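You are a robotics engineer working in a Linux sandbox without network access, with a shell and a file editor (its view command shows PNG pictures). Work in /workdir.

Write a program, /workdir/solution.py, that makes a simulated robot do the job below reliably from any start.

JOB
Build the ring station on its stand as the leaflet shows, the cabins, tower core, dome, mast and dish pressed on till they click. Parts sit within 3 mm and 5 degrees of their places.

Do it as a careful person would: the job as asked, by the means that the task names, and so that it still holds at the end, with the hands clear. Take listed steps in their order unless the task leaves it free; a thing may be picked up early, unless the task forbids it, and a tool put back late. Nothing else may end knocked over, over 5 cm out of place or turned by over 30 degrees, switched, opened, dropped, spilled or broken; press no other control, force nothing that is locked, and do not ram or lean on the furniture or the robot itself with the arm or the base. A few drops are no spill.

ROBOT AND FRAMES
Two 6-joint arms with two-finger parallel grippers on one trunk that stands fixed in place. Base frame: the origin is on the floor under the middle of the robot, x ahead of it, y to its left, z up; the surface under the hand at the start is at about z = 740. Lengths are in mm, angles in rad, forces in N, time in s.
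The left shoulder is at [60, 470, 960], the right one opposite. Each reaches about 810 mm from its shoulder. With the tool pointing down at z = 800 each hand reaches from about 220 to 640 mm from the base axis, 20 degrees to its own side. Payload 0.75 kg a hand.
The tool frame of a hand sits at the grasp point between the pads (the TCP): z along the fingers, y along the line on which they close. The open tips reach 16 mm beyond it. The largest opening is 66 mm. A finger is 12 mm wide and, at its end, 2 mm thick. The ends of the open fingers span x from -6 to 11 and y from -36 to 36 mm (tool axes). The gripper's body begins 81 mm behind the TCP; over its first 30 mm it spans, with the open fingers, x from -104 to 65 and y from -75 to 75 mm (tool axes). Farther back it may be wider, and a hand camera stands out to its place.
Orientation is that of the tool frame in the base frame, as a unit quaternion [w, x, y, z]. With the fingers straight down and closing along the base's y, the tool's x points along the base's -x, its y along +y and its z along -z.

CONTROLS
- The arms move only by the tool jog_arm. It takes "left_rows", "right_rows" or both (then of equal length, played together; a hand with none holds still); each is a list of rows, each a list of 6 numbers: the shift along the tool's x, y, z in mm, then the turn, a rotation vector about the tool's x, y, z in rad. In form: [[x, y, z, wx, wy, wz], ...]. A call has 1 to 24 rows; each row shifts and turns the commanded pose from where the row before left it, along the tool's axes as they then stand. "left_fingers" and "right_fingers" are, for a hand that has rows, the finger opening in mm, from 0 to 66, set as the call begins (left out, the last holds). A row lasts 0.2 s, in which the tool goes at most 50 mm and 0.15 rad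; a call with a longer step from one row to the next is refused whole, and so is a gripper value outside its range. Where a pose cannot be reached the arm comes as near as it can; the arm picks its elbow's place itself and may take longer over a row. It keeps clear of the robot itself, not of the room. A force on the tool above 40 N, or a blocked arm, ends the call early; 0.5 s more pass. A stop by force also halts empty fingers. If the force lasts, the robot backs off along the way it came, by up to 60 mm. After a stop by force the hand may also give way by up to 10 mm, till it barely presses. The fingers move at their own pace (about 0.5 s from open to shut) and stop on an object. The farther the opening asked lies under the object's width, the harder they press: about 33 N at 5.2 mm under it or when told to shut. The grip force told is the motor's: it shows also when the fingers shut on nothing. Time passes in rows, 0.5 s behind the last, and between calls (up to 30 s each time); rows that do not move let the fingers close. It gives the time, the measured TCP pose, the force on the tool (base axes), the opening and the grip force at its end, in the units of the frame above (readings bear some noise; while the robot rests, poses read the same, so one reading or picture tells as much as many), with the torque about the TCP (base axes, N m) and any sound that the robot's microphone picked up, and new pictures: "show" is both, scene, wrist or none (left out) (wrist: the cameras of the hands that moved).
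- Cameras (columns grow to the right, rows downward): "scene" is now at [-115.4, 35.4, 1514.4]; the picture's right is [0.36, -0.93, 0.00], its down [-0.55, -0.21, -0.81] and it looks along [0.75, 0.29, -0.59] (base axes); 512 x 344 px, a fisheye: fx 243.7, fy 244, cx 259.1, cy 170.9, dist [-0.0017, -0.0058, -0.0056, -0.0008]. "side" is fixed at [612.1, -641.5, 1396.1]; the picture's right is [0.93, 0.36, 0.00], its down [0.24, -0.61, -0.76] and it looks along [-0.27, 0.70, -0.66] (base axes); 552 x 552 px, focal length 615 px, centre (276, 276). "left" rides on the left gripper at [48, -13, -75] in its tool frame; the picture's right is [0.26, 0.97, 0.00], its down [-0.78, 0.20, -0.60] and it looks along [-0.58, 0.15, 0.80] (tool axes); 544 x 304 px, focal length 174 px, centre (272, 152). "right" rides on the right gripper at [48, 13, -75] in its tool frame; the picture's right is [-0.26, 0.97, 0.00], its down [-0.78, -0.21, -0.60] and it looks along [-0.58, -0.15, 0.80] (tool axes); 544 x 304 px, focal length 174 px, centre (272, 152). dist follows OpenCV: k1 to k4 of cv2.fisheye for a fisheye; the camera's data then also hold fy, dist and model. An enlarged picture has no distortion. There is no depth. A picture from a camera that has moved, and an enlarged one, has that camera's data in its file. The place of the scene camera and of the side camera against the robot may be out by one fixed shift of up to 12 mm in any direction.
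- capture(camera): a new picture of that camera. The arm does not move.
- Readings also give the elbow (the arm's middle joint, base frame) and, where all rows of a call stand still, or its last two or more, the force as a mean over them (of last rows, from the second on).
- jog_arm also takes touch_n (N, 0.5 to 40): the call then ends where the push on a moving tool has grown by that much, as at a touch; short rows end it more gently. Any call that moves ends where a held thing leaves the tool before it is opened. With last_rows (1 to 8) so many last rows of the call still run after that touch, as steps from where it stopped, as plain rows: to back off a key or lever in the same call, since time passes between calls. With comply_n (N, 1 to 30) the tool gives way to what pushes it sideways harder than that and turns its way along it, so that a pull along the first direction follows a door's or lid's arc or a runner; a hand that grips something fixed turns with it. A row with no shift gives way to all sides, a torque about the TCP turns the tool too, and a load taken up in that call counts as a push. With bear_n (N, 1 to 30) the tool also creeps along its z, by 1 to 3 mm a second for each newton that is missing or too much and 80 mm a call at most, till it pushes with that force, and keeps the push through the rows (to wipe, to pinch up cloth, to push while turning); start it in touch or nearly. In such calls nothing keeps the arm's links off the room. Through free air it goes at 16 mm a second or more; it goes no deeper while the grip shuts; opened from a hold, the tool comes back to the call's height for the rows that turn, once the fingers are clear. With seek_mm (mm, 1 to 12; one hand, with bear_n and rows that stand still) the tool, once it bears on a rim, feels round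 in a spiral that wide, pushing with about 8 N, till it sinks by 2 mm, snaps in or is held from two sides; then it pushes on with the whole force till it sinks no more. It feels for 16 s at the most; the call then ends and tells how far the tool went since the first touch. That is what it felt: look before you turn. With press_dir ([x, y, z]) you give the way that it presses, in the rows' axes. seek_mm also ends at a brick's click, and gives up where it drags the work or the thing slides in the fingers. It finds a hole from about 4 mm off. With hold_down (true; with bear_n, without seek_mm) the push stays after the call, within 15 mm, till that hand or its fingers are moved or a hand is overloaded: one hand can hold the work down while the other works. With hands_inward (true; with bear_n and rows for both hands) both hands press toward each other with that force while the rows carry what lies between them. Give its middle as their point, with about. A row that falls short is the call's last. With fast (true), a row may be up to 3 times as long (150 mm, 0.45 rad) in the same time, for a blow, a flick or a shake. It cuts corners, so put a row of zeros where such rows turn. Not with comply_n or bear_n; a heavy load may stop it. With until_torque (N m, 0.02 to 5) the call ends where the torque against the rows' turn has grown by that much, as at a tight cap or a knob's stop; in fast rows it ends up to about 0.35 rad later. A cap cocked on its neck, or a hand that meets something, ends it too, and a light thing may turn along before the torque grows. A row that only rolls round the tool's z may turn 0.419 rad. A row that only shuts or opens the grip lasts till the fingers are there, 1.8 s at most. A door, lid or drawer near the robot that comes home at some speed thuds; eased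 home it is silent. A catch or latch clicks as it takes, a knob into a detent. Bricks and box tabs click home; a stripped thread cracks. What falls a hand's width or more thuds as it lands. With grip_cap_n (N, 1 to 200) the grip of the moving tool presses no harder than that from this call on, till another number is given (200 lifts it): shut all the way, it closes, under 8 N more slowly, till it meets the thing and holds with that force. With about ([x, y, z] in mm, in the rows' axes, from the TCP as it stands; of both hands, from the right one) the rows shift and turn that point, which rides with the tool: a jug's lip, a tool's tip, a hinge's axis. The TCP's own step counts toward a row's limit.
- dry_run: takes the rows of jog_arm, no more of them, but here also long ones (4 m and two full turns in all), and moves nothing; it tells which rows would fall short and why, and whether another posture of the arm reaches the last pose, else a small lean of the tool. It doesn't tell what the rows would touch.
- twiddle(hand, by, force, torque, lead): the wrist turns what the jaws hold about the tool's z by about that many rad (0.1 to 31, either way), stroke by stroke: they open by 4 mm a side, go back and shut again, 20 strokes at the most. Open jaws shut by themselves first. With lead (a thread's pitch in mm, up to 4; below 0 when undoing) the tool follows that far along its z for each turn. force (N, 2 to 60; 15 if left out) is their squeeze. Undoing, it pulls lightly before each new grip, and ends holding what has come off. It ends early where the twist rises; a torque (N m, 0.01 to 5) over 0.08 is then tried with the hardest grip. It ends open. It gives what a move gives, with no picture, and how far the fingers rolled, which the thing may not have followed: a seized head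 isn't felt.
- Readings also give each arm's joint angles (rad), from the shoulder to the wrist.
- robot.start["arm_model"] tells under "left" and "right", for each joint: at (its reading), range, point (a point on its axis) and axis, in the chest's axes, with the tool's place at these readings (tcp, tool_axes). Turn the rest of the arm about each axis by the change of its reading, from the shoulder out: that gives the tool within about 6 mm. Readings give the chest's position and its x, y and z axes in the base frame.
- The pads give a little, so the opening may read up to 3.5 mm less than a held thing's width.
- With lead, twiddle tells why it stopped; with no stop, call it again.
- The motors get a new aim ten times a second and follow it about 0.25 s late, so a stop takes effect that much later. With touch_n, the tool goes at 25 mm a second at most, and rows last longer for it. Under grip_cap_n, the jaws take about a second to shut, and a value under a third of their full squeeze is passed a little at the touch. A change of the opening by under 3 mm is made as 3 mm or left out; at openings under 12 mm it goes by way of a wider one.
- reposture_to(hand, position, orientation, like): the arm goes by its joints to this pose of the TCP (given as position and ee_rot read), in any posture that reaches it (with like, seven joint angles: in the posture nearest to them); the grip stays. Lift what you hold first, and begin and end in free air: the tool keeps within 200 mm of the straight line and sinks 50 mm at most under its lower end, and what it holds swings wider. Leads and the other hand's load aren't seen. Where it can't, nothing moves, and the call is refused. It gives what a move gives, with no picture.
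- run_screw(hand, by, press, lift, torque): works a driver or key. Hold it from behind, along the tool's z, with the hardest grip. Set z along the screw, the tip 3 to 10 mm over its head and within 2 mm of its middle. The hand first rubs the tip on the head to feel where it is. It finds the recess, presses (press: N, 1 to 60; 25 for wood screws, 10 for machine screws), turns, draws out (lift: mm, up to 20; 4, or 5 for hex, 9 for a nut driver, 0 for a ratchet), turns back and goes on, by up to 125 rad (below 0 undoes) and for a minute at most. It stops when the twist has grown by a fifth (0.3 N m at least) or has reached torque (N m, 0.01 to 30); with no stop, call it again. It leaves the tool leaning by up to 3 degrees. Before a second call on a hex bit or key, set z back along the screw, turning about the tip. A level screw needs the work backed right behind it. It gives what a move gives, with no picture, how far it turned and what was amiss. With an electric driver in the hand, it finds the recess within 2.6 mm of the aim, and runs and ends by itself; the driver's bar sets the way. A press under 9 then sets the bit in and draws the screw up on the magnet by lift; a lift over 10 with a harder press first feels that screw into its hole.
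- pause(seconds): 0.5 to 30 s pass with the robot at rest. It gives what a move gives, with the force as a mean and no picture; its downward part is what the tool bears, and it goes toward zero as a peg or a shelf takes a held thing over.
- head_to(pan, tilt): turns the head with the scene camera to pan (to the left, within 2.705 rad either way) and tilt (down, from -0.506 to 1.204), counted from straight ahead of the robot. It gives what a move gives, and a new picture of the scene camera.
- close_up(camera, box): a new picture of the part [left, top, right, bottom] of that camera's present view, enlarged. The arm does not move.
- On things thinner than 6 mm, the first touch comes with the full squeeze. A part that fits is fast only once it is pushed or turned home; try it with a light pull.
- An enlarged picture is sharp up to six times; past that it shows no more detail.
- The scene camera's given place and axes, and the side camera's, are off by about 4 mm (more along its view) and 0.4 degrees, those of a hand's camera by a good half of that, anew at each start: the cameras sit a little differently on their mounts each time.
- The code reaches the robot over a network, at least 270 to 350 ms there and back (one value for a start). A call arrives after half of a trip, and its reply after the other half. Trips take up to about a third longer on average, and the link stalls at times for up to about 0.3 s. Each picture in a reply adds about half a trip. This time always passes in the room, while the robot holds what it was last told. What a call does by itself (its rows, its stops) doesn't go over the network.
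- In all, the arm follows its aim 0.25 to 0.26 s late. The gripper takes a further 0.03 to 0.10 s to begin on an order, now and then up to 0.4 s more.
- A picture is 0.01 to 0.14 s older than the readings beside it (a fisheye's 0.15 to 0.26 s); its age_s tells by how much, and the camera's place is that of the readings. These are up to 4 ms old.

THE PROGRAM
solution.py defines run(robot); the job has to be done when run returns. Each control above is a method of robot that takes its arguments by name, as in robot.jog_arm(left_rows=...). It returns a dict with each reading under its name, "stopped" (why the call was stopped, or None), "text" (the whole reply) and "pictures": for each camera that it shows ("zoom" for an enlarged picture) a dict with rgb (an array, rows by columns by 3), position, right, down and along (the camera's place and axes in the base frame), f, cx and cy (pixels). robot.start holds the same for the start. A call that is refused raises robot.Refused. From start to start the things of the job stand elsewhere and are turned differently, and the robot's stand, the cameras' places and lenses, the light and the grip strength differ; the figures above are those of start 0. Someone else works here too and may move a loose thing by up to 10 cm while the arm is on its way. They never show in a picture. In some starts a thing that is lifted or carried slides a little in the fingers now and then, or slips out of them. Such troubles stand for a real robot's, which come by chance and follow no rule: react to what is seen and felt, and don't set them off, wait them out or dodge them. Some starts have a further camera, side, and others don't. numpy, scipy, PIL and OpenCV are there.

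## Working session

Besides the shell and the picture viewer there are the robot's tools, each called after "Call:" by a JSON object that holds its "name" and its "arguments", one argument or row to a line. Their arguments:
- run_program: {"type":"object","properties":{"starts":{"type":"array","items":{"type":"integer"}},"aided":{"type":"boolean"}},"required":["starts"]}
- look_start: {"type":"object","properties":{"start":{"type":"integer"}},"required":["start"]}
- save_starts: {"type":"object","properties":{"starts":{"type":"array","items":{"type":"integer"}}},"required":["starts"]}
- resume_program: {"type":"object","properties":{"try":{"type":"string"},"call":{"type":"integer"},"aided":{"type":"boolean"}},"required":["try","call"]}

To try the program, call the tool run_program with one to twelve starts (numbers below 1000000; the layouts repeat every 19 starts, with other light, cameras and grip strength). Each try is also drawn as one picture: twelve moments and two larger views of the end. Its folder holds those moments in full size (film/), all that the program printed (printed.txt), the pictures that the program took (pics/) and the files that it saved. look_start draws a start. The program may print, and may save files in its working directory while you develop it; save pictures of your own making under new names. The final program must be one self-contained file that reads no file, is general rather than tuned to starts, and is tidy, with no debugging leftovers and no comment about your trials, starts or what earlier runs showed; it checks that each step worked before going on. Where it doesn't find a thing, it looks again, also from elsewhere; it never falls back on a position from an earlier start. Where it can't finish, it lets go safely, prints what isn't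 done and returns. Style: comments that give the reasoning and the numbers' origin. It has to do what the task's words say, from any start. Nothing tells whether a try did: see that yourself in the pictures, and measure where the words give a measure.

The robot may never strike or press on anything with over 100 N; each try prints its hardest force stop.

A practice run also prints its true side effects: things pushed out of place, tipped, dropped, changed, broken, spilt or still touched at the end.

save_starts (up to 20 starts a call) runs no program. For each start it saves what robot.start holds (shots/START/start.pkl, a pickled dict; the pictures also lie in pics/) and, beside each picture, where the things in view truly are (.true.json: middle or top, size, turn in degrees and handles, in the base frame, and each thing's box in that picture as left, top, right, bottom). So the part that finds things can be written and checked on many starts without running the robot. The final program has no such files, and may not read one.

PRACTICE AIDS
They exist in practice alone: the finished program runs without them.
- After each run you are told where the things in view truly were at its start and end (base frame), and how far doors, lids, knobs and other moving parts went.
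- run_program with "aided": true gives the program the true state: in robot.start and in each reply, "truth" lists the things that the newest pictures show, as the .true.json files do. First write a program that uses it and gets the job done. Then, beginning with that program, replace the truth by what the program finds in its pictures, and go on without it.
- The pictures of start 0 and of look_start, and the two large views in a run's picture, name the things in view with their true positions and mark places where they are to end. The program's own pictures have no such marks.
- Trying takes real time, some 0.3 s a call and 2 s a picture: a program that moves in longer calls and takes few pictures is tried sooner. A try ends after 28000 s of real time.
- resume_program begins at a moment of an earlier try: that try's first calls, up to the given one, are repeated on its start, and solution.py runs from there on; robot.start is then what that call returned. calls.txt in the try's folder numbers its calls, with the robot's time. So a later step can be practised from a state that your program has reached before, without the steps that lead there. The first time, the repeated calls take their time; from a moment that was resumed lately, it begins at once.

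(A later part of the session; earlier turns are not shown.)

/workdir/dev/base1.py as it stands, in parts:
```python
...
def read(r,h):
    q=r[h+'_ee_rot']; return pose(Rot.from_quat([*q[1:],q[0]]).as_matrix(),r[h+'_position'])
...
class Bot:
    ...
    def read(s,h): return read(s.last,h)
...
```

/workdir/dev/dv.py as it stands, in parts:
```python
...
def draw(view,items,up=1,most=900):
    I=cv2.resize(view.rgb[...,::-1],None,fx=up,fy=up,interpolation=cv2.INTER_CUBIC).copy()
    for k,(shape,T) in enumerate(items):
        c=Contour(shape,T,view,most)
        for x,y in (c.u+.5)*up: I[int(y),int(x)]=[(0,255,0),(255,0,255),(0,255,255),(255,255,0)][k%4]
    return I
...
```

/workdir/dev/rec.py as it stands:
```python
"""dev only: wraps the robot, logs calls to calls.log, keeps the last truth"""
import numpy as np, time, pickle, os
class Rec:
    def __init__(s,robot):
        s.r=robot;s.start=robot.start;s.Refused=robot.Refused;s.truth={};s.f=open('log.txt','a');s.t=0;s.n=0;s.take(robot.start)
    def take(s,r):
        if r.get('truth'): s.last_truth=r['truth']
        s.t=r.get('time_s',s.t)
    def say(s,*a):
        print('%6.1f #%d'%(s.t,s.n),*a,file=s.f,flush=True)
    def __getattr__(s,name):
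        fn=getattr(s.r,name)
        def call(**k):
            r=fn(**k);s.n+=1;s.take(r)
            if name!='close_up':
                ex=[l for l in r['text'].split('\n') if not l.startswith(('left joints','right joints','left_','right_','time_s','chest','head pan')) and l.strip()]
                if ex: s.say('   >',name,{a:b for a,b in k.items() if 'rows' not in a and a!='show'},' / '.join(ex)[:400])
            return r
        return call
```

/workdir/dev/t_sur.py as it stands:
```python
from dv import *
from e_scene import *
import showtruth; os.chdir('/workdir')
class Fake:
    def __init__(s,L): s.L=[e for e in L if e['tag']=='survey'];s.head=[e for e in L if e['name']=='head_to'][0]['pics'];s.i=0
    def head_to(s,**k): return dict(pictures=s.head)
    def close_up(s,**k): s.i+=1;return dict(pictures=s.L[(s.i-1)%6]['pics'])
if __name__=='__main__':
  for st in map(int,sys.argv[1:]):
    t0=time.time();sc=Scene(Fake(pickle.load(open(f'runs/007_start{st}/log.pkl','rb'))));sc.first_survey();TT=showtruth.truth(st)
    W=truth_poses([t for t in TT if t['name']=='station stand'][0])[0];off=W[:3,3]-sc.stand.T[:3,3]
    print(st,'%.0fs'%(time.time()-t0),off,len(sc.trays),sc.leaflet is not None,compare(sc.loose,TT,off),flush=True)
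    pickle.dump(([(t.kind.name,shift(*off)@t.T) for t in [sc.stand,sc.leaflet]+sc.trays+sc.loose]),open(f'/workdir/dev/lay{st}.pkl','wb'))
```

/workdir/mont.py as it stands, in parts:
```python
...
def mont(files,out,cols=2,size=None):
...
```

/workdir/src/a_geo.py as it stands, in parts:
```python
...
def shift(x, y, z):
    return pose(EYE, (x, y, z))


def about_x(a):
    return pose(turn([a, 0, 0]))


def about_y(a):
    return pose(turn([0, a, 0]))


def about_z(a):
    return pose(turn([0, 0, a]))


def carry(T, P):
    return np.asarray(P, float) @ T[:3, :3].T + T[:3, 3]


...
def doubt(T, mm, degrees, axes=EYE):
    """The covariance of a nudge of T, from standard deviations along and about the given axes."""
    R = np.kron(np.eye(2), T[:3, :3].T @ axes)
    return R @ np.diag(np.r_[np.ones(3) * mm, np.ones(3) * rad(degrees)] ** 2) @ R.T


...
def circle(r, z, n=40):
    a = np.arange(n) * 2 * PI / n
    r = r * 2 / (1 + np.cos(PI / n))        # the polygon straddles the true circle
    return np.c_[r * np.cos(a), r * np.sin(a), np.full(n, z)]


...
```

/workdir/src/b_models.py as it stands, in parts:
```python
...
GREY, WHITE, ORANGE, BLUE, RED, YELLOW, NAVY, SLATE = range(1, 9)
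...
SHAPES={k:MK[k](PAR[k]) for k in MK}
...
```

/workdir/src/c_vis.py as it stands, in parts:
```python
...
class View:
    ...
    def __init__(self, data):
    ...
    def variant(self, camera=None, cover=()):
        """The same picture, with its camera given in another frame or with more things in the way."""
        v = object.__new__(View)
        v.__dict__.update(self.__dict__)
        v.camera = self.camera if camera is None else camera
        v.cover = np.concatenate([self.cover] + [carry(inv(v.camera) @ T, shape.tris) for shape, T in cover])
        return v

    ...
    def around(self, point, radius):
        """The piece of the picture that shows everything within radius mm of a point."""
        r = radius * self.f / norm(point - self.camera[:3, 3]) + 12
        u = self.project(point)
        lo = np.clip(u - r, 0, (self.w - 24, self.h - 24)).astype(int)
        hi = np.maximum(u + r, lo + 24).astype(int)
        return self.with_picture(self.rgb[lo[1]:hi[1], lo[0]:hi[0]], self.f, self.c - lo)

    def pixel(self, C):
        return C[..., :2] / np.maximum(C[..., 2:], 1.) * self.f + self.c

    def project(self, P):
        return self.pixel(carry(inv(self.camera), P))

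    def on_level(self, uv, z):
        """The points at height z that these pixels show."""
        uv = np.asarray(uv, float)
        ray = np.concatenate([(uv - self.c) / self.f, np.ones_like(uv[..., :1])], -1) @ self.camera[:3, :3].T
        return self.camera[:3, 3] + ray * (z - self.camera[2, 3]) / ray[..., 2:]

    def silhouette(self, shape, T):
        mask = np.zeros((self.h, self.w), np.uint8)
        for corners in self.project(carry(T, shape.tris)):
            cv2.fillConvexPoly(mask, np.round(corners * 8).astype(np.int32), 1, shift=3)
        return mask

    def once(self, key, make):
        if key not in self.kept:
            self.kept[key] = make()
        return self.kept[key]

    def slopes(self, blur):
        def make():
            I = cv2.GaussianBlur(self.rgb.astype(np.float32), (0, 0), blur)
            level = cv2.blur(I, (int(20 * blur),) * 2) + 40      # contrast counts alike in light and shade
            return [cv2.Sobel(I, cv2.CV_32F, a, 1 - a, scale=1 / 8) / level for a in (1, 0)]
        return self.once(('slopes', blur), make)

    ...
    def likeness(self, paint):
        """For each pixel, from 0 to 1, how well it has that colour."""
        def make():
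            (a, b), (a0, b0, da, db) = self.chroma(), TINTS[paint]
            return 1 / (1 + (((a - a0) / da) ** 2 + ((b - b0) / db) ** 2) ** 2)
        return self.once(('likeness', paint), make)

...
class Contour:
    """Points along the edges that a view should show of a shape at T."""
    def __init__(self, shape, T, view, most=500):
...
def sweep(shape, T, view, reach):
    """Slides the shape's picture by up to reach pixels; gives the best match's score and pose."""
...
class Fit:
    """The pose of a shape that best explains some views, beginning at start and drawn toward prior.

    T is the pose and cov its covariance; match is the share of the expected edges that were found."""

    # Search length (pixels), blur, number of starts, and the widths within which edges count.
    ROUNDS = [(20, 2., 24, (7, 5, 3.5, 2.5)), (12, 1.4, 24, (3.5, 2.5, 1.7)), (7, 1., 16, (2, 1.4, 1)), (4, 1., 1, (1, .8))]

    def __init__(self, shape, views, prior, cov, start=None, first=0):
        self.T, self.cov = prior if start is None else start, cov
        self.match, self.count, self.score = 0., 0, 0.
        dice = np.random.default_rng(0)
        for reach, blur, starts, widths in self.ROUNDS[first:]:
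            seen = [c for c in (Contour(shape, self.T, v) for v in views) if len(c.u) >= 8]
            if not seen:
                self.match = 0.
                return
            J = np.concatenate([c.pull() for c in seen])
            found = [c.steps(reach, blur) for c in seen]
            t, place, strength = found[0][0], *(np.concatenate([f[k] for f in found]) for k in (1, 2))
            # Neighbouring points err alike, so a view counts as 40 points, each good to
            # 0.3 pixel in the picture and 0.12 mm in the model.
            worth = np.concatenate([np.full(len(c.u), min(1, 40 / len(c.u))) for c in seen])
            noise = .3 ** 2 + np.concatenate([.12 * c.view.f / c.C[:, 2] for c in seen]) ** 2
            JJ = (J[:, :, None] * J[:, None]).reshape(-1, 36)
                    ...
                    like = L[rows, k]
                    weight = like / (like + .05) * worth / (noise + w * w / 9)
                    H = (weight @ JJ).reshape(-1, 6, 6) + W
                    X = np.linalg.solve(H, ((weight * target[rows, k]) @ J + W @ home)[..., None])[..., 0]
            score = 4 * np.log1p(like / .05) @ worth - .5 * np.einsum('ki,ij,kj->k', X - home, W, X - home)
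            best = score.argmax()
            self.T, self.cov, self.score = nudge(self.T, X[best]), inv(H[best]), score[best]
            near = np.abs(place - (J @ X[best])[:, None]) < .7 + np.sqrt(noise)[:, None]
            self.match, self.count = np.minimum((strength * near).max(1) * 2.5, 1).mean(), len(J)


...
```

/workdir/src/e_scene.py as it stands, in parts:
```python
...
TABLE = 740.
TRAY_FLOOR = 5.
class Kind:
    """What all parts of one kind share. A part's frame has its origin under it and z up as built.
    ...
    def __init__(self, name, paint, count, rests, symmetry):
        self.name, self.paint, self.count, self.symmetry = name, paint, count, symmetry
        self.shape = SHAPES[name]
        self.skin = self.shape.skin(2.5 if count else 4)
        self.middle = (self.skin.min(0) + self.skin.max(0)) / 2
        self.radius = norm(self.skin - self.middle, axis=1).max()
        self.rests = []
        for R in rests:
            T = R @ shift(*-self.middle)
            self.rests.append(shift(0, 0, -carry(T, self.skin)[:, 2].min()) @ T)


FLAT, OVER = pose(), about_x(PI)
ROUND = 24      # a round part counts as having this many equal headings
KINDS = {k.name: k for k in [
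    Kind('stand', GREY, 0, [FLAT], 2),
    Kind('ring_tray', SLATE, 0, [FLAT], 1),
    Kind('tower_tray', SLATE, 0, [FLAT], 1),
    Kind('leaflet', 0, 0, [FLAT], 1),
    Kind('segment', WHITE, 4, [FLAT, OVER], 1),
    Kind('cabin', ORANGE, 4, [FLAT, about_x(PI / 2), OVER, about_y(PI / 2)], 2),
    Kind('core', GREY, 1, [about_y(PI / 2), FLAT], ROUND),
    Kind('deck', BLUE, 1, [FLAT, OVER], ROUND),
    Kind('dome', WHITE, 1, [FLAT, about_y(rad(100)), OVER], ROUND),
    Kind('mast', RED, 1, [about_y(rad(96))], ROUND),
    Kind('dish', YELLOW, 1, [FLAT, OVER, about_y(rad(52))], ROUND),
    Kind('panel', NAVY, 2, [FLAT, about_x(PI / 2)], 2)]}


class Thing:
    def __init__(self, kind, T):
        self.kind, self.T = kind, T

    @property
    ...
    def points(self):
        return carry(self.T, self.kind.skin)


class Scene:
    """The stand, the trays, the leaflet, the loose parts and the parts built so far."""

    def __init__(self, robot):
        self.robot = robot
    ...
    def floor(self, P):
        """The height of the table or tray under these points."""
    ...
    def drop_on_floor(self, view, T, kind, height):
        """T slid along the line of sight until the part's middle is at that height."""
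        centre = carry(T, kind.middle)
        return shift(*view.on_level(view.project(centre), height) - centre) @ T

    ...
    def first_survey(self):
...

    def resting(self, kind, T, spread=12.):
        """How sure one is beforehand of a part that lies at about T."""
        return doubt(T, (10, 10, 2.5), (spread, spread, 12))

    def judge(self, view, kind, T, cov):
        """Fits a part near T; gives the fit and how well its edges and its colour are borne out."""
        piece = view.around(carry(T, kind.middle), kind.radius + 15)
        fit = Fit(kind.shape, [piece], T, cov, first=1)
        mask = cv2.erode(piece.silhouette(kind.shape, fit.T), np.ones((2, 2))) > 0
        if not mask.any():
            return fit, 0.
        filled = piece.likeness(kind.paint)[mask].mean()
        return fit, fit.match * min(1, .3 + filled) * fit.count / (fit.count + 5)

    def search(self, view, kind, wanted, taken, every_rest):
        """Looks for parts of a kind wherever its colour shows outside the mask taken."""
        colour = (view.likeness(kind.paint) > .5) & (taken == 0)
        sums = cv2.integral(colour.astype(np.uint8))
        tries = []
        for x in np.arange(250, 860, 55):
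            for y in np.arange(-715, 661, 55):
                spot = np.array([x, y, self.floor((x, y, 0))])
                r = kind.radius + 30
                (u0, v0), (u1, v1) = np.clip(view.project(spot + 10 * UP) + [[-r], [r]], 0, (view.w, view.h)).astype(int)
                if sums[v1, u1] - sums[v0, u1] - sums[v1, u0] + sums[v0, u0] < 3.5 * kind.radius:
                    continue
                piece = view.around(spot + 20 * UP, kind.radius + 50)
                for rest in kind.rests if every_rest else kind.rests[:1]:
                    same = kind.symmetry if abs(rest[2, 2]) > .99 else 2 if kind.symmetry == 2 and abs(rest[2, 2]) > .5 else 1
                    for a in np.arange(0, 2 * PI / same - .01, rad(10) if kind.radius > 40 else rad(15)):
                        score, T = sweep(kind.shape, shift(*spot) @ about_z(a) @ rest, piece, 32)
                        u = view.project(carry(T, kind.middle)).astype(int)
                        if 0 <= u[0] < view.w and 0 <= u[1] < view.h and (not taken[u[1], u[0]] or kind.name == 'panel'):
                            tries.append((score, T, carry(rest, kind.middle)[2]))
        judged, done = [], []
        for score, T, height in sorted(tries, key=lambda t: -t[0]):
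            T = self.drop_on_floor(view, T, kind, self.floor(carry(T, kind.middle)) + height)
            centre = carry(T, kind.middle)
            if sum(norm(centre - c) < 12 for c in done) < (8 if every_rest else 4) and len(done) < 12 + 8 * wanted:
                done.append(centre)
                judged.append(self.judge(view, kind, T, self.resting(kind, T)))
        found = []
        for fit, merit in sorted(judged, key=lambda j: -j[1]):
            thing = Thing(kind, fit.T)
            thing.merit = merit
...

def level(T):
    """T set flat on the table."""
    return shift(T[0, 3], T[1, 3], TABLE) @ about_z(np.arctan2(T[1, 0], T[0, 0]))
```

View /workdir/start0/pics/000_side.png

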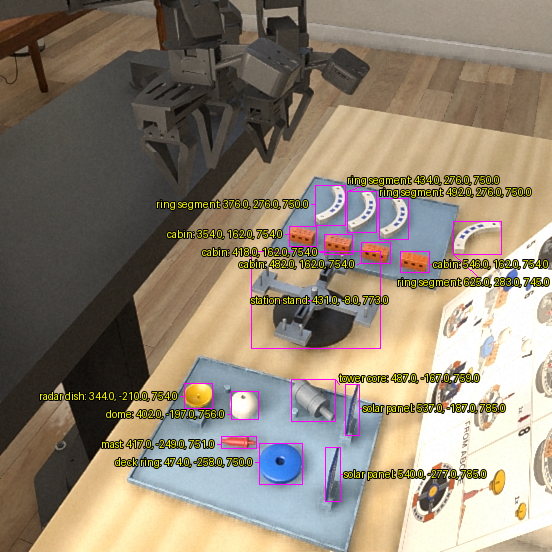

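```bash
cd /workdir; cat showtruth.py mont.py; python3 showtruth.py 0; cat solution.py | head -60; ls runs; ls /tmp/*.pkl; nproc; free -m
```

```text
import json,glob,sys
def truth(s):
    T={}
    for f in sorted(glob.glob(f'shots/{s}/pics/*.true.json')):
        for t in json.load(open(f))['things']:
            T[(t['name'],tuple(t['centre']))]=t
    return [T[k] for k in sorted(T)]
if __name__=="__main__":
  for s in sys.argv[1:]:
    print('start',s, len(glob.glob(f'shots/{s}/pics/*side.png')))
    last=None; line=''
    for t in truth(s):
        if t['name']!=last: line+=('\n' if t['name'] in('ring segment','cabin','deck ring','solar panel','station stand') else '')+'  '+t['name'][:9]+':'
        last=t['name']
        line+=' (%d %d %d y%d t%d)'%(*t['centre'],t['yaw'],t['tilt'])
    print(line[1:])
import sys, cv2, numpy as np
def mont(files,out,cols=2,size=None):
    ims=[cv2.imread(f) if isinstance(f,str) else f for f in files]
    if size: ims=[cv2.resize(i,None,fx=size/max(i.shape[:2]),fy=size/max(i.shape[:2]),interpolation=cv2.INTER_AREA) for i in ims]
    h=max(i.shape[0] for i in ims); w=max(i.shape[1] for i in ims)
    rows=(len(ims)+cols-1)//cols
    M=np.zeros((rows*h,cols*w,3),np.uint8)
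    for k,i in enumerate(ims):
        M[(k//cols)*h:(k//cols)*h+i.shape[0],(k%cols)*w:(k%cols)*w+i.shape[1]]=i
    cv2.imwrite(out,M)
if __name__=="__main__":
    mont(sys.argv[4:],sys.argv[1],int(sys.argv[2]),int(sys.argv[3]) or None)
start 0 1
  cabin: (354 162 754 y-90 t0) (418 162 754 y-90 t0) (482 162 754 y-90 t0) (546 162 754 y-90 t0)
  deck ring: (474 -258 750 y-21 t0)  dome: (402 -197 756 y81 t0)  mast: (417 -249 751 y-97 t96)  radar dis: (344 -210 754 y-17 t0)
  ring segm: (376 276 750 y-90 t0) (434 276 750 y-90 t0) (492 276 750 y-90 t0) (625 283 745 y60 t0)
  solar pan: (537 -187 785 y-88 t2) (540 -277 785 y-88 t2)
  station s: (431 -8 773 y87 t0)  tower cor: (487 -167 759 y-118 t90)
import sys; sys.path[:0]=['/workdir/src','/workdir/dev']
from dv import *
from d_arm import *
from rec import Rec
def run(robot):
    R=Rec(robot);rng=np.random.default_rng(0);out=[]
    left,right=Arm(R,'left'),Arm(R,'right')
    left.follow([left.joints_for(shift(200,520,1100)@DOWN)])
    for a,Bs in((right,(shift(600,-470,860)@DOWN,shift(440,-470,860)@about_z(1.2)@DOWN@about_y(-.6),shift(700,-470,860)@DOWN@about_y(-.6))),(left,(shift(570,470,860)@DOWN,))):
      for k,B in enumerate(Bs):
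        q0=a.joints_for(B);a.follow([a.joints_for(shift(0,0,60)@B)])
        def rep(q,tag):
            b=a.q;a.aim=a.forward(q);a.aim_known=False;a.fix_aim();out.append((a.name,k,tag,b,a.q,q,a.force,a.reply[a.name+'_wrist_torque']))
        s=np.ones(6)
        for i in range(4):
            s=-s if i%2 else rng.choice([-1,1],6)
            rep(q0-s*.03,'big');rep(q0+s*.015,'big');rep(q0+s*.02,'edge');rep(q0+s*.023,'edge')
            rep(a.q-[0,.018,.005,0,0,0]+rng.uniform(-1,1,6)*[3,10,5,4,4,4]*1e-3,'in')
      a.follow([a.joints_for(shift(200,-540*a.side,1100)@DOWN)])
    pickle.dump(out,open('o.pkl','wb'))
002_start0
003_start0
004_start0
005_start1
005_start4
005_start8
006_start0
006_start3
006_start8
007_start0
007_start1
007_start2
007_start3
007_start4
007_start5
007_start6
007_start7
007_start8
007_start9
008_start1
009_start1
010_start2
011_start2
012_start2
013_start0
014_start3
014_start4
/tmp/cobs.pkl
/tmp/mos0.pkl
/tmp/mos1.pkl
/tmp/mos2.pkl
/tmp/mos3.pkl
/tmp/mos4.pkl
/tmp/mos5.pkl
/tmp/mos6.pkl
/tmp/mos7.pkl
/tmp/mos8.pkl
/tmp/mos9.pkl
/tmp/obs.pkl
2
               total        used        free      shared  buff/cache   available
Mem:            3984         293        3759          13         111        3691
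Swap:              0           0           0
```

```bash
cd /workdir/dev; cat t_mos.py; python3 - <<'E'
from dv import *
ims=[]
for s in (1,2,5,7):
    v=pickle.load(open(f'/tmp/mos{s}.pkl','rb'))
    v=v[0] if isinstance(v,tuple) else v
    print(v.rgb.shape)
    u=v.project(np.array([[260,420,740],[260,-560,740],[760,420,740],[760,-560,740.]]))
    lo=np.maximum(u.min(0),0).astype(int);hi=u.max(0).astype(int)
    ims.append(v.rgb[lo[1]:hi[1],lo[0]:hi[0],::-1])
mont.mont(ims,'/tmp/a.png',2,900)
E
```

```text
from dv import *
import showtruth; os.chdir('/workdir')
ims=[]
for st in range(10):
    L=pickle.load(open(f'runs/007_start{st}/log.pkl','rb'));v=mosaic([e['pics']['zoom'] for e in L if e['tag']=='survey'])
    TT=showtruth.truth(st);W=truth_poses([t for t in TT if t['name']=='station stand'][0])[0]
    c=v.around(W[:3,3],140);s,T=sweep(SHAPES['stand'],W,c,30);f=Fit(SHAPES['stand'],[c],T,doubt(T,20,(.3,.3,5)))
    off=W[:3,3]-f.T[:3,3];print(st,v.w,v.h,'%.2f'%f.match,off,np.sqrt(np.diag(f.cov))[:3])
    v=v.variant(shift(*off)@v.camera);pickle.dump((v,TT),open(f'/tmp/mos{st}.pkl','wb'))
    if st in(0,5):
        X,Y=np.meshgrid(np.arange(800,230,-.7),np.arange(450,-550,-.7),indexing='ij');I=sample(v.rgb,v.project(np.stack([X,Y,X*0+745],-1)))[...,::-1].copy()
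        for x in range(300,800,100): cv2.putText(I,str(x),(0,int((800-x)/.7)),0,.5,(0,0,255));I[int((800-x)/.7),::6]=(0,0,255)
        for y in range(-500,450,100): cv2.putText(I,str(y),(int((450-y)/.7),12),0,.5,(0,0,255));I[::6,int((450-y)/.7)]=(0,0,255)
        ims.append(I)
mont.mont(ims,'/tmp/m.png',1)
(806, 1340, 3)
(805, 1342, 3)
(804, 1340, 3)
(805, 1340, 3)
```

View /tmp/a.png

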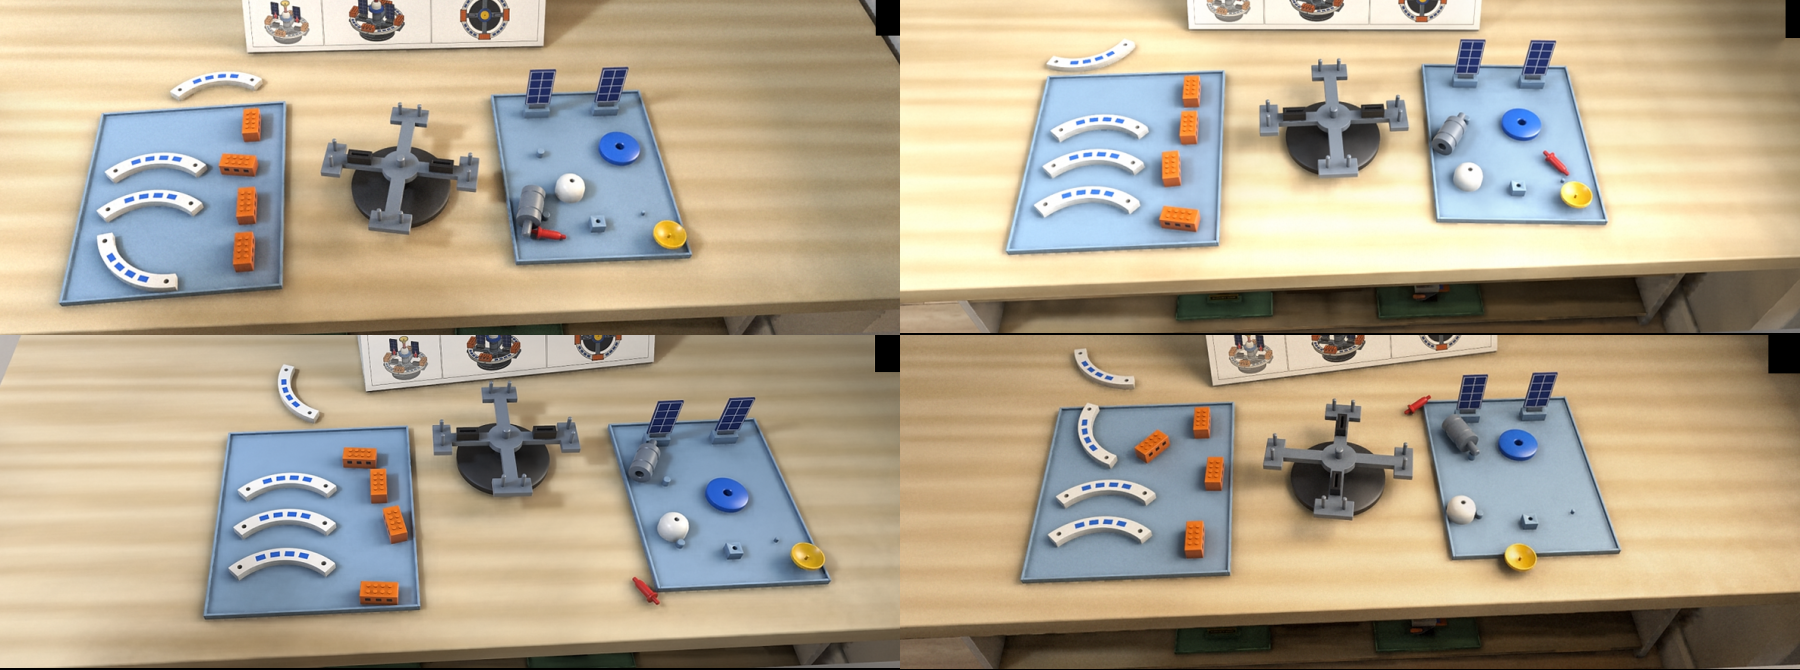

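```bash
cd /workdir/src; python3 - <<'E'
s=open('c_vis.py').read()
s=s.replace("""    T is the pose and cov its covariance; match is the share of the expected edges that were found.\"\"\"
""","""    T is the pose and cov its covariance; match is the share of the expected edges that were found,
    and rim that share for the outline alone.\"\"\"
""")
s=s.replace("""        self.match, self.count, self.score = 0., 0, 0.
""","""        self.match = self.rim = self.count = self.score = 0
""")
s=s.replace("""                self.match = 0.
                return""","""                self.match = self.rim = 0
                return""")
s=s.replace("""            self.match, self.count = np.minimum((strength * near).max(1) * 2.5, 1).mean(), len(J)
""","""            hit, outline = np.minimum((strength * near).max(1) * 2.5, 1), np.concatenate([c.outline for c in seen])
            self.match, self.rim, self.count = hit.mean(), hit[outline].sum() / (outline.sum() + 1), len(J)
""")
open('c_vis.py','w').write(s)
s=open('e_scene.py').read()
i=s.index("    def resting(self");j=s.index("def level(T)")
s=s[:i]+'''    def judge(self, view, kind, T, cov):
        """Fits a part near T. Its merit, up to 1, tells how well its edges and its colour are borne out."""
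        piece = view.around(carry(T, kind.middle), kind.radius + 15)
        fit = Fit(kind.shape, [piece], T, cov, first=1)
        mask = cv2.erode(piece.silhouette(kind.shape, fit.T), np.ones((2, 2))) > 0
        filled = piece.likeness(kind.paint)[mask].mean() if mask.any() else 0
        return Thing(kind, fit.T, (fit.match + fit.rim) / 2 * min(1, .5 + filled) * fit.count / (fit.count + 3))

    def seeds(self, view, kind, count):
        """The pixels round which most edges of the kind's colour lie that no known thing explains."""
        free = np.ones((view.h, view.w), np.uint8)
        for shape, T in self.solids() + [(SHAPES['leaflet'], self.leaflet.T @ shift(0, 0, 6))] * bool(self.leaflet):
            free[view.silhouette(shape, T) > 0] = 0
        for tray in self.trays:
            for u in Contour(tray.kind.shape, tray.T, view, 3000).u:
                cv2.circle(free, (round(u[0]), round(u[1])), 3, 0, -1)
        edges = view.once('edges', lambda: norm(np.dstack(view.slopes(1.)), axis=2))
        heat = edges ** 2 / (edges ** 2 + .04 ** 2) * view.likeness(kind.paint) * cv2.erode(free, np.ones((5, 5)))
        heat = cv2.GaussianBlur(heat.astype(np.float32), (0, 0), 8)[::4, ::4]
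        P = view.on_level(np.stack(np.meshgrid(np.arange(heat.shape[1]), np.arange(heat.shape[0])), -1) * 4, TABLE)
        heat[(P[..., 0] < 240) | (P[..., 0] > 950)] = 0        # off the table, or beyond both arms
        out = []
        while len(out) < count and heat.max() > .015:
            v, u = np.unravel_index(heat.argmax(), heat.shape)
            out.append((4 * u, 4 * v))
            cv2.circle(heat, (int(u), int(v)), int(3 + kind.radius / 7), 0, -1)
        return out

    def candidates(self, view, kind, seed, rests):
        """The best fits of a part that lies, in one of these ways, at about that pixel."""
        tries, reach = [], 12 + kind.radius * .6
        for rest in rests:
            height = carry(rest, kind.middle)[2]
            spot = view.on_level(seed, TABLE + TRAY_FLOOR + height) - height * UP
            piece = view.around(spot + height * UP, kind.radius + reach)
            same = kind.symmetry if abs(rest[2, 2]) > .99 else 1
            for a in np.arange(0, 2 * PI / same - .01, rad(10 if kind.radius > 40 else 15)):
                tries.append((*sweep(kind.shape, shift(*spot) @ about_z(a) @ rest, piece, reach), height))
        out = []
        for score, T, height in sorted(tries, key=lambda t: -t[0])[:3 + len(rests)]:
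            T = self.drop_on_floor(view, T, kind, self.floor(carry(T, kind.middle)) + height)
            out.append(self.judge(view, kind, T, doubt(T, (8, 8, 2), (5, 5, 12))))
        return out

    def find_parts(self, view):
        """Confirms the loose parts where they were, then searches for all that are unaccounted for.

        Clear matches in the usual way of lying are taken first, so that they can't be mistaken for others."""
        view = view.variant(cover=[(self.station, self.stand.T)] + [(t.kind.shape, t.T) for t in self.trays])
        again = [self.judge(view, t.kind, t.T, doubt(t.T, (3, 3, 1), 3)) for t in self.loose]
        self.loose = [new for new, old in zip(again, self.loose) if new.merit > .6 and norm(new.centre - old.centre) < 10]
        for most_rests, least_merit in ((1, .68), (4, .45)):
            for kind in KINDS.values():
                found = []
                for seed in self.seeds(view, kind, 2 + 3 * self.missing(kind)) if self.missing(kind) else ():
                    found += self.candidates(view, kind, seed, kind.rests[:most_rests])
                for thing in sorted(found, key=lambda t: -t.merit):
                    if thing.merit > least_merit and self.missing(kind) and not any(map(thing.overlaps, self.loose)):
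                        self.loose.append(thing)

    def missing(self, kind):
        return kind.count - sum(t.kind is kind for t in self.loose + self.built)

    def solids(self):
        return [(self.station, self.stand.T)] + [(t.kind.shape, t.T) for t in self.loose]


'''+s[j:]
s=s.replace("""    def __init__(self, kind, T):
        self.kind, self.T = kind, T
""","""    def __init__(self, kind, T, merit=1.):
        self.kind, self.T, self.merit = kind, T, merit
""")
s=s.replace("""        return carry(self.T, self.kind.skin)
""","""        return carry(self.T, self.kind.skin)

    def overlaps(self, other):
        if norm(self.centre - other.centre) > self.kind.radius + other.kind.radius:
            return False
        return (other.kind.tree.query(carry(inv(other.T), self.points()))[0] < 3).mean() > .12
""")
s=s.replace("""        self.middle = (self.skin""","""        self.tree = cKDTree(self.skin)
        self.middle = (self.skin""")
s=s.replace("""    Kind('segment', WHITE, 4, [FLAT, OVER], 1),
    Kind('cabin', ORANGE, 4, [FLAT, about_x(PI / 2), OVER, about_y(PI / 2)], 2),
    Kind('core', GREY, 1, [about_y(PI / 2), FLAT], ROUND),
    Kind('deck', BLUE, 1, [FLAT, OVER], ROUND),
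    Kind('dome', WHITE, 1, [FLAT, about_y(rad(100)), OVER], ROUND),
    Kind('mast', RED, 1, [about_y(rad(96))], ROUND),
    Kind('dish', YELLOW, 1, [FLAT, OVER, about_y(rad(52))], ROUND),
    Kind('panel', NAVY, 2, [FLAT, about_x(PI / 2)], 2)]}""","""    Kind('cabin', ORANGE, 4, [FLAT, about_x(PI / 2), OVER, about_y(PI / 2)], 2),
    Kind('segment', WHITE, 4, [FLAT, OVER], 1),
    Kind('deck', BLUE, 1, [FLAT, OVER], ROUND),
    Kind('dish', YELLOW, 1, [FLAT, OVER, about_y(rad(52))], ROUND),
    Kind('mast', RED, 1, [about_y(rad(96))], ROUND),
    Kind('dome', WHITE, 1, [FLAT, about_y(rad(100)), OVER], ROUND),
    Kind('panel', NAVY, 2, [FLAT, about_x(PI / 2)], 2),
    Kind('core', GREY, 1, [about_y(PI / 2), FLAT], ROUND)]}""")
open('e_scene.py','w').write(s)
E
cd ../dev; (python3 t_sur.py 0 1 2 3 4 > /tmp/s1.txt 2>&1 & python3 t_sur.py 5 6 7 8 9 > /tmp/s2.txt 2>&1; wait); cat /tmp/s1.txt /tmp/s2.txt
```

```text
Traceback (most recent call last):
  File "/workdir/dev/t_sur.py", line 10, in <module>
    t0=time.time();sc=Scene(Fake(pickle.load(open(f'runs/007_start{st}/log.pkl','rb'))));sc.first_survey();TT=showtruth.truth(st)
                                                                                         ~~~~~~~~~~~~~~~^^
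  File "/workdir/src/e_scene.py", line 151, in first_survey
    self.find_parts(view)
    ~~~~~~~~~~~~~~~^^^^^^
  File "/workdir/src/e_scene.py", line 207, in find_parts
    for seed in self.seeds(view, kind, 2 + 3 * self.missing(kind)) if self.missing(kind) else ():
                ~~~~~~~~~~^^^^^^^^^^^^^^^^^^^^^^^^^^^^^^^^^^^^^^^^
  File "/workdir/src/e_scene.py", line 178, in seeds
    cv2.circle(heat, (int(u), int(v)), int(3 + kind.radius / 7), 0, -1)
    ~~~~~~~~~~^^^^^^^^^^^^^^^^^^^^^^^^^^^^^^^^^^^^^^^^^^^^^^^^^^^^^^^^^
cv2.error: OpenCV(4.12.0) :-1: error: (-5:Bad argument) in function 'circle'
> Overload resolution failed:
>  - Layout of the output array img is incompatible with cv::Mat
>  - Expected Ptr<cv::UMat> for argument 'img'

Traceback (most recent call last):
  File "/workdir/dev/t_sur.py", line 10, in <module>
    t0=time.time();sc=Scene(Fake(pickle.load(open(f'runs/007_start{st}/log.pkl','rb'))));sc.first_survey();TT=showtruth.truth(st)
                                                                                         ~~~~~~~~~~~~~~~^^
  File "/workdir/src/e_scene.py", line 151, in first_survey
    self.find_parts(view)
    ~~~~~~~~~~~~~~~^^^^^^
  File "/workdir/src/e_scene.py", line 207, in find_parts
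    for seed in self.seeds(view, kind, 2 + 3 * self.missing(kind)) if self.missing(kind) else ():
                ~~~~~~~~~~^^^^^^^^^^^^^^^^^^^^^^^^^^^^^^^^^^^^^^^^
  File "/workdir/src/e_scene.py", line 178, in seeds
    cv2.circle(heat, (int(u), int(v)), int(3 + kind.radius / 7), 0, -1)
    ~~~~~~~~~~^^^^^^^^^^^^^^^^^^^^^^^^^^^^^^^^^^^^^^^^^^^^^^^^^^^^^^^^^
cv2.error: OpenCV(4.12.0) :-1: error: (-5:Bad argument) in function 'circle'
> Overload resolution failed:
>  - Layout of the output array img is incompatible with cv::Mat
>  - Expected Ptr<cv::UMat> for argument 'img'
```

```bash
cd /workdir/src; sed -i 's/(0, 0), 8)\[::4, ::4\]$/(0, 0), 8)[::4, ::4].copy()/' e_scene.py; cd ../dev; (python3 t_sur.py 0 1 2 3 4 > /tmp/s1.txt 2>&1 & python3 t_sur.py 5 6 7 8 9 > /tmp/s2.txt 2>&1; wait); cat /tmp/s1.txt /tmp/s2.txt
```

```text
0 11s [-17.15  -1.56   0.  ] 2 True cab 0.85 d1 z0 t178 BAD|cab 0.81 d1 z0 t179 BAD|cab 0.69 d1 z1 t2|cab 0.80 d0 z1 t178 BAD|dec 0.87 d1 z-1 t1|dom 0.80 d2 z1 t1|mas 0.62 d2 z1 t-7|dis 0.70 d2 z0 t4|seg 0.95 d1 z-1 t2|seg 0.94 d2 z-1 t2|seg 0.92 d2 z-1 t2|seg 0.79 d3 z1 t1|pan 0.68 d90 z-2 t-1 BAD|pan 0.68 d0 z-2 t-1|core MISSING
1 13s [-1.79  4.1   0.  ] 2 True cab 0.85 d1 z-0 t178 BAD|cab 0.79 d1 z1 t179 BAD|cab 0.80 d2 z3 t83 BAD|cab 0.82 d3 z2 t179 BAD|dec 0.91 d3 z0 t0|dom 0.92 d2 z-1 t4|mas 0.53 d4 z2 t-10|dis 0.68 d8 z1 t66 BAD|seg 0.84 d2 z0 t0|seg 0.87 d1 z-1 t2|seg 0.90 d2 z-0 t1|seg 0.71 d1 z-1 t1|pan 0.92 d252 z-7 t9 BAD|pan 0.92 d211 z-7 t9 BAD|cor 0.64 d3 z0 t1
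2 14s [-9.61 -3.76  0.  ] 2 True cab 0.82 d1 z0 t178 BAD|cab 0.90 d1 z0 t174 BAD|cab 0.83 d1 z1 t172 BAD|cab 0.86 d2 z0 t172 BAD|dec 0.92 d2 z-0 t1|dom 0.87 d2 z0 t6|mas 0.67 d3 z0 t0|dis 0.66 d2 z-0 t2|seg 0.89 d2 z-1 t4|seg 0.91 d1 z-0 t3|seg 0.93 d1 z-0 t3|seg 0.82 d4 z2 t1|pan 0.88 d158 z-7 t8 BAD|pan 0.88 d80 z-7 t8 BAD|cor 0.51 d2 z-0 t-0
3 16s [0.13 2.14 0.  ] 2 True cab 0.79 d2 z0 t179 BAD|cab 0.81 d2 z1 t179 BAD|cab 0.80 d2 z1 t179 BAD|cab 0.82 d3 z0 t177 BAD|dec 0.90 d1 z-0 t1|dom 0.77 d2 z0 t3|mas 0.55 d1 z2 t-5|dis 0.66 d12 z-1 t177 BAD|seg 0.78 d1 z1 t1|seg 0.94 d2 z-1 t1|seg 0.92 d2 z-0 t1|seg 0.70 d3 z-1 t0|pan 0.58 d1 z-1 t2|pan 0.61 d0 z-2 t1|cor 0.56 d1 z-0 t-1
4 14s [-17.03   9.61   0.  ] 2 True cab 0.90 d2 z1 t179 BAD|cab 0.84 d5 z3 t179 BAD|cab 0.88 d1 z1 t179 BAD|cab 0.89 d1 z1 t179 BAD|dec 0.87 d2 z-0 t1|dom 0.87 d2 z1 t19 BAD|mas 0.62 d1 z1 t-6|dis 0.67 d11 z-1 t172 BAD|seg 0.92 d1 z-1 t1|seg 0.91 d1 z-1 t2|seg 0.92 d1 z-1 t2|seg 0.71 d1 z-1 t2|pan 0.65 d2 z-2 t-1|pan 0.65 d92 z-2 t-1 BAD|cor 0.51 d921 z-8 t4 BAD
5 11s [-4.66  6.61  0.  ] 2 True cab 0.80 d4 z3 t178 BAD|cab 0.85 d3 z2 t173 BAD|cab 0.71 d1 z2 t1|cab 0.83 d4 z2 t177 BAD|dec 0.92 d2 z0 t1|dom 0.85 d2 z1 t3|mas 0.63 d1 z0 t-3|dis 0.69 d4 z-2 t2|seg 0.94 d2 z-1 t1|seg 0.92 d2 z-0 t1|seg 0.91 d2 z-0 t1|seg 0.81 d2 z-1 t0|pan 0.89 d423 z-3 t3 BAD|pan 0.89 d334 z-3 t3 BAD|cor 0.57 d912 z-13 t10 BAD
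6 13s [-10.79  -2.48   0.  ] 2 True cab 0.81 d3 z2 t179 BAD|cab 0.84 d5 z13 t79 BAD|cab 0.70 d3 z-0 t166 BAD|cab 0.86 d3 z2 t176 BAD|dec 0.90 d0 z0 t0|dom 0.85 d4 z-2 t20 BAD|mas 0.62 d1 z-0 t-1|dis 0.65 d9 z2 t66 BAD|seg 0.93 d3 z0 t1|seg 0.89 d3 z0 t1|seg 0.93 d3 z-0 t1|seg 0.92 d3 z0 t2|pan 0.91 d406 z-7 t4 BAD|pan 0.91 d317 z-7 t4 BAD|core MISSING
7 13s [-6.34  9.71  0.  ] 2 True cab 0.83 d2 z1 t177 BAD|cab 0.82 d9 z11 t97 BAD|cab 0.81 d0 z1 t90 BAD|cab 0.91 d0 z0 t174 BAD|dec 0.91 d3 z0 t0|dom 0.71 d2 z-0 t21 BAD|mas 0.57 d3 z2 t1|dis 0.63 d2 z-1 t1|seg 0.94 d1 z-1 t1|seg 0.94 d1 z-1 t1|seg 0.90 d3 z0 t2|seg 0.78 d4 z1 t0|pan 0.76 d420 z-2 t3 BAD|pan 0.76 d335 z-2 t3 BAD|core MISSING
8 13s [-8.85 -5.74  0.  ] 2 True cab 0.78 d3 z3 t178 BAD|cab 0.83 d2 z1 t179 BAD|cab 0.82 d3 z3 t177 BAD|cab 0.82 d4 z3 t177 BAD|dec 0.91 d1 z0 t0|dom 0.92 d1 z2 t1|mas 0.68 d1 z-1 t-3|dis 0.72 d1 z1 t4|seg 0.96 d2 z-1 t1|seg 0.94 d2 z-1 t1|seg 0.86 d1 z-1 t1|seg 0.78 d1 z-1 t2|pan 0.75 d147 z-7 t14 BAD|pan 0.75 d202 z-7 t14 BAD|cor 0.64 d1 z1 t1
9 13s [-7.06 -1.6   0.  ] 2 True cab 0.82 d6 z2 t176 BAD|cab 0.78 d6 z13 t85 BAD|cab 0.79 d5 z1 t176 BAD|cab 0.82 d12 z12 t97 BAD|dec 0.94 d3 z-0 t0|dom 0.93 d5 z-2 t19 BAD|mas 0.66 d2 z-2 t3|dis 0.69 d14 z-0 t175 BAD|seg 0.85 d5 z0 t1|seg 0.94 d6 z-1 t1|seg 0.93 d6 z-1 t1|seg 0.83 d4 z-2 t1|pan 0.72 d4 z-2 t0|pan 0.72 d90 z-2 t0 BAD|core MISSING
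```

```bash
cd /workdir/dev; cat > t_dbg.py <<'E'
from dv import *
from e_scene import *
from t_sur import Fake
import showtruth
ims=[]
for st in map(int,sys.argv[2:]):
    sc=Scene(Fake(pickle.load(open(f'runs/007_start{st}/log.pkl','rb'))));keep={}
    old=sc.find_parts
    def fp(v): keep['v']=v;old(v)
    sc.find_parts=fp;sc.first_survey();v=keep['v']
    I=draw(v,[(t.kind.shape,t.T) for t in sc.loose],1)
    k=KINDS[sys.argv[1]];sc.loose=[t for t in sc.loose if t.kind is not k]
    vv=v.variant(cover=[(sc.station,sc.stand.T)]+[(t.kind.shape,t.T) for t in sc.trays])
    for i,s in enumerate(sc.seeds(vv,k,8)):
        m=max(t.merit for t in sc.candidates(vv,k,s,k.rests[:1]))
        cv2.putText(I,'%d:%.2f'%(i,m),(int(s[0]),int(s[1])),0,.5,(0,0,255),1);cv2.circle(I,(int(s[0]),int(s[1])),3,(0,0,255),-1)
    ims.append(I)
mont.mont(ims,'/tmp/a.png',2,1000)
E
python3 t_dbg.py core 0 5 6 9
```

```text
(no output)
```

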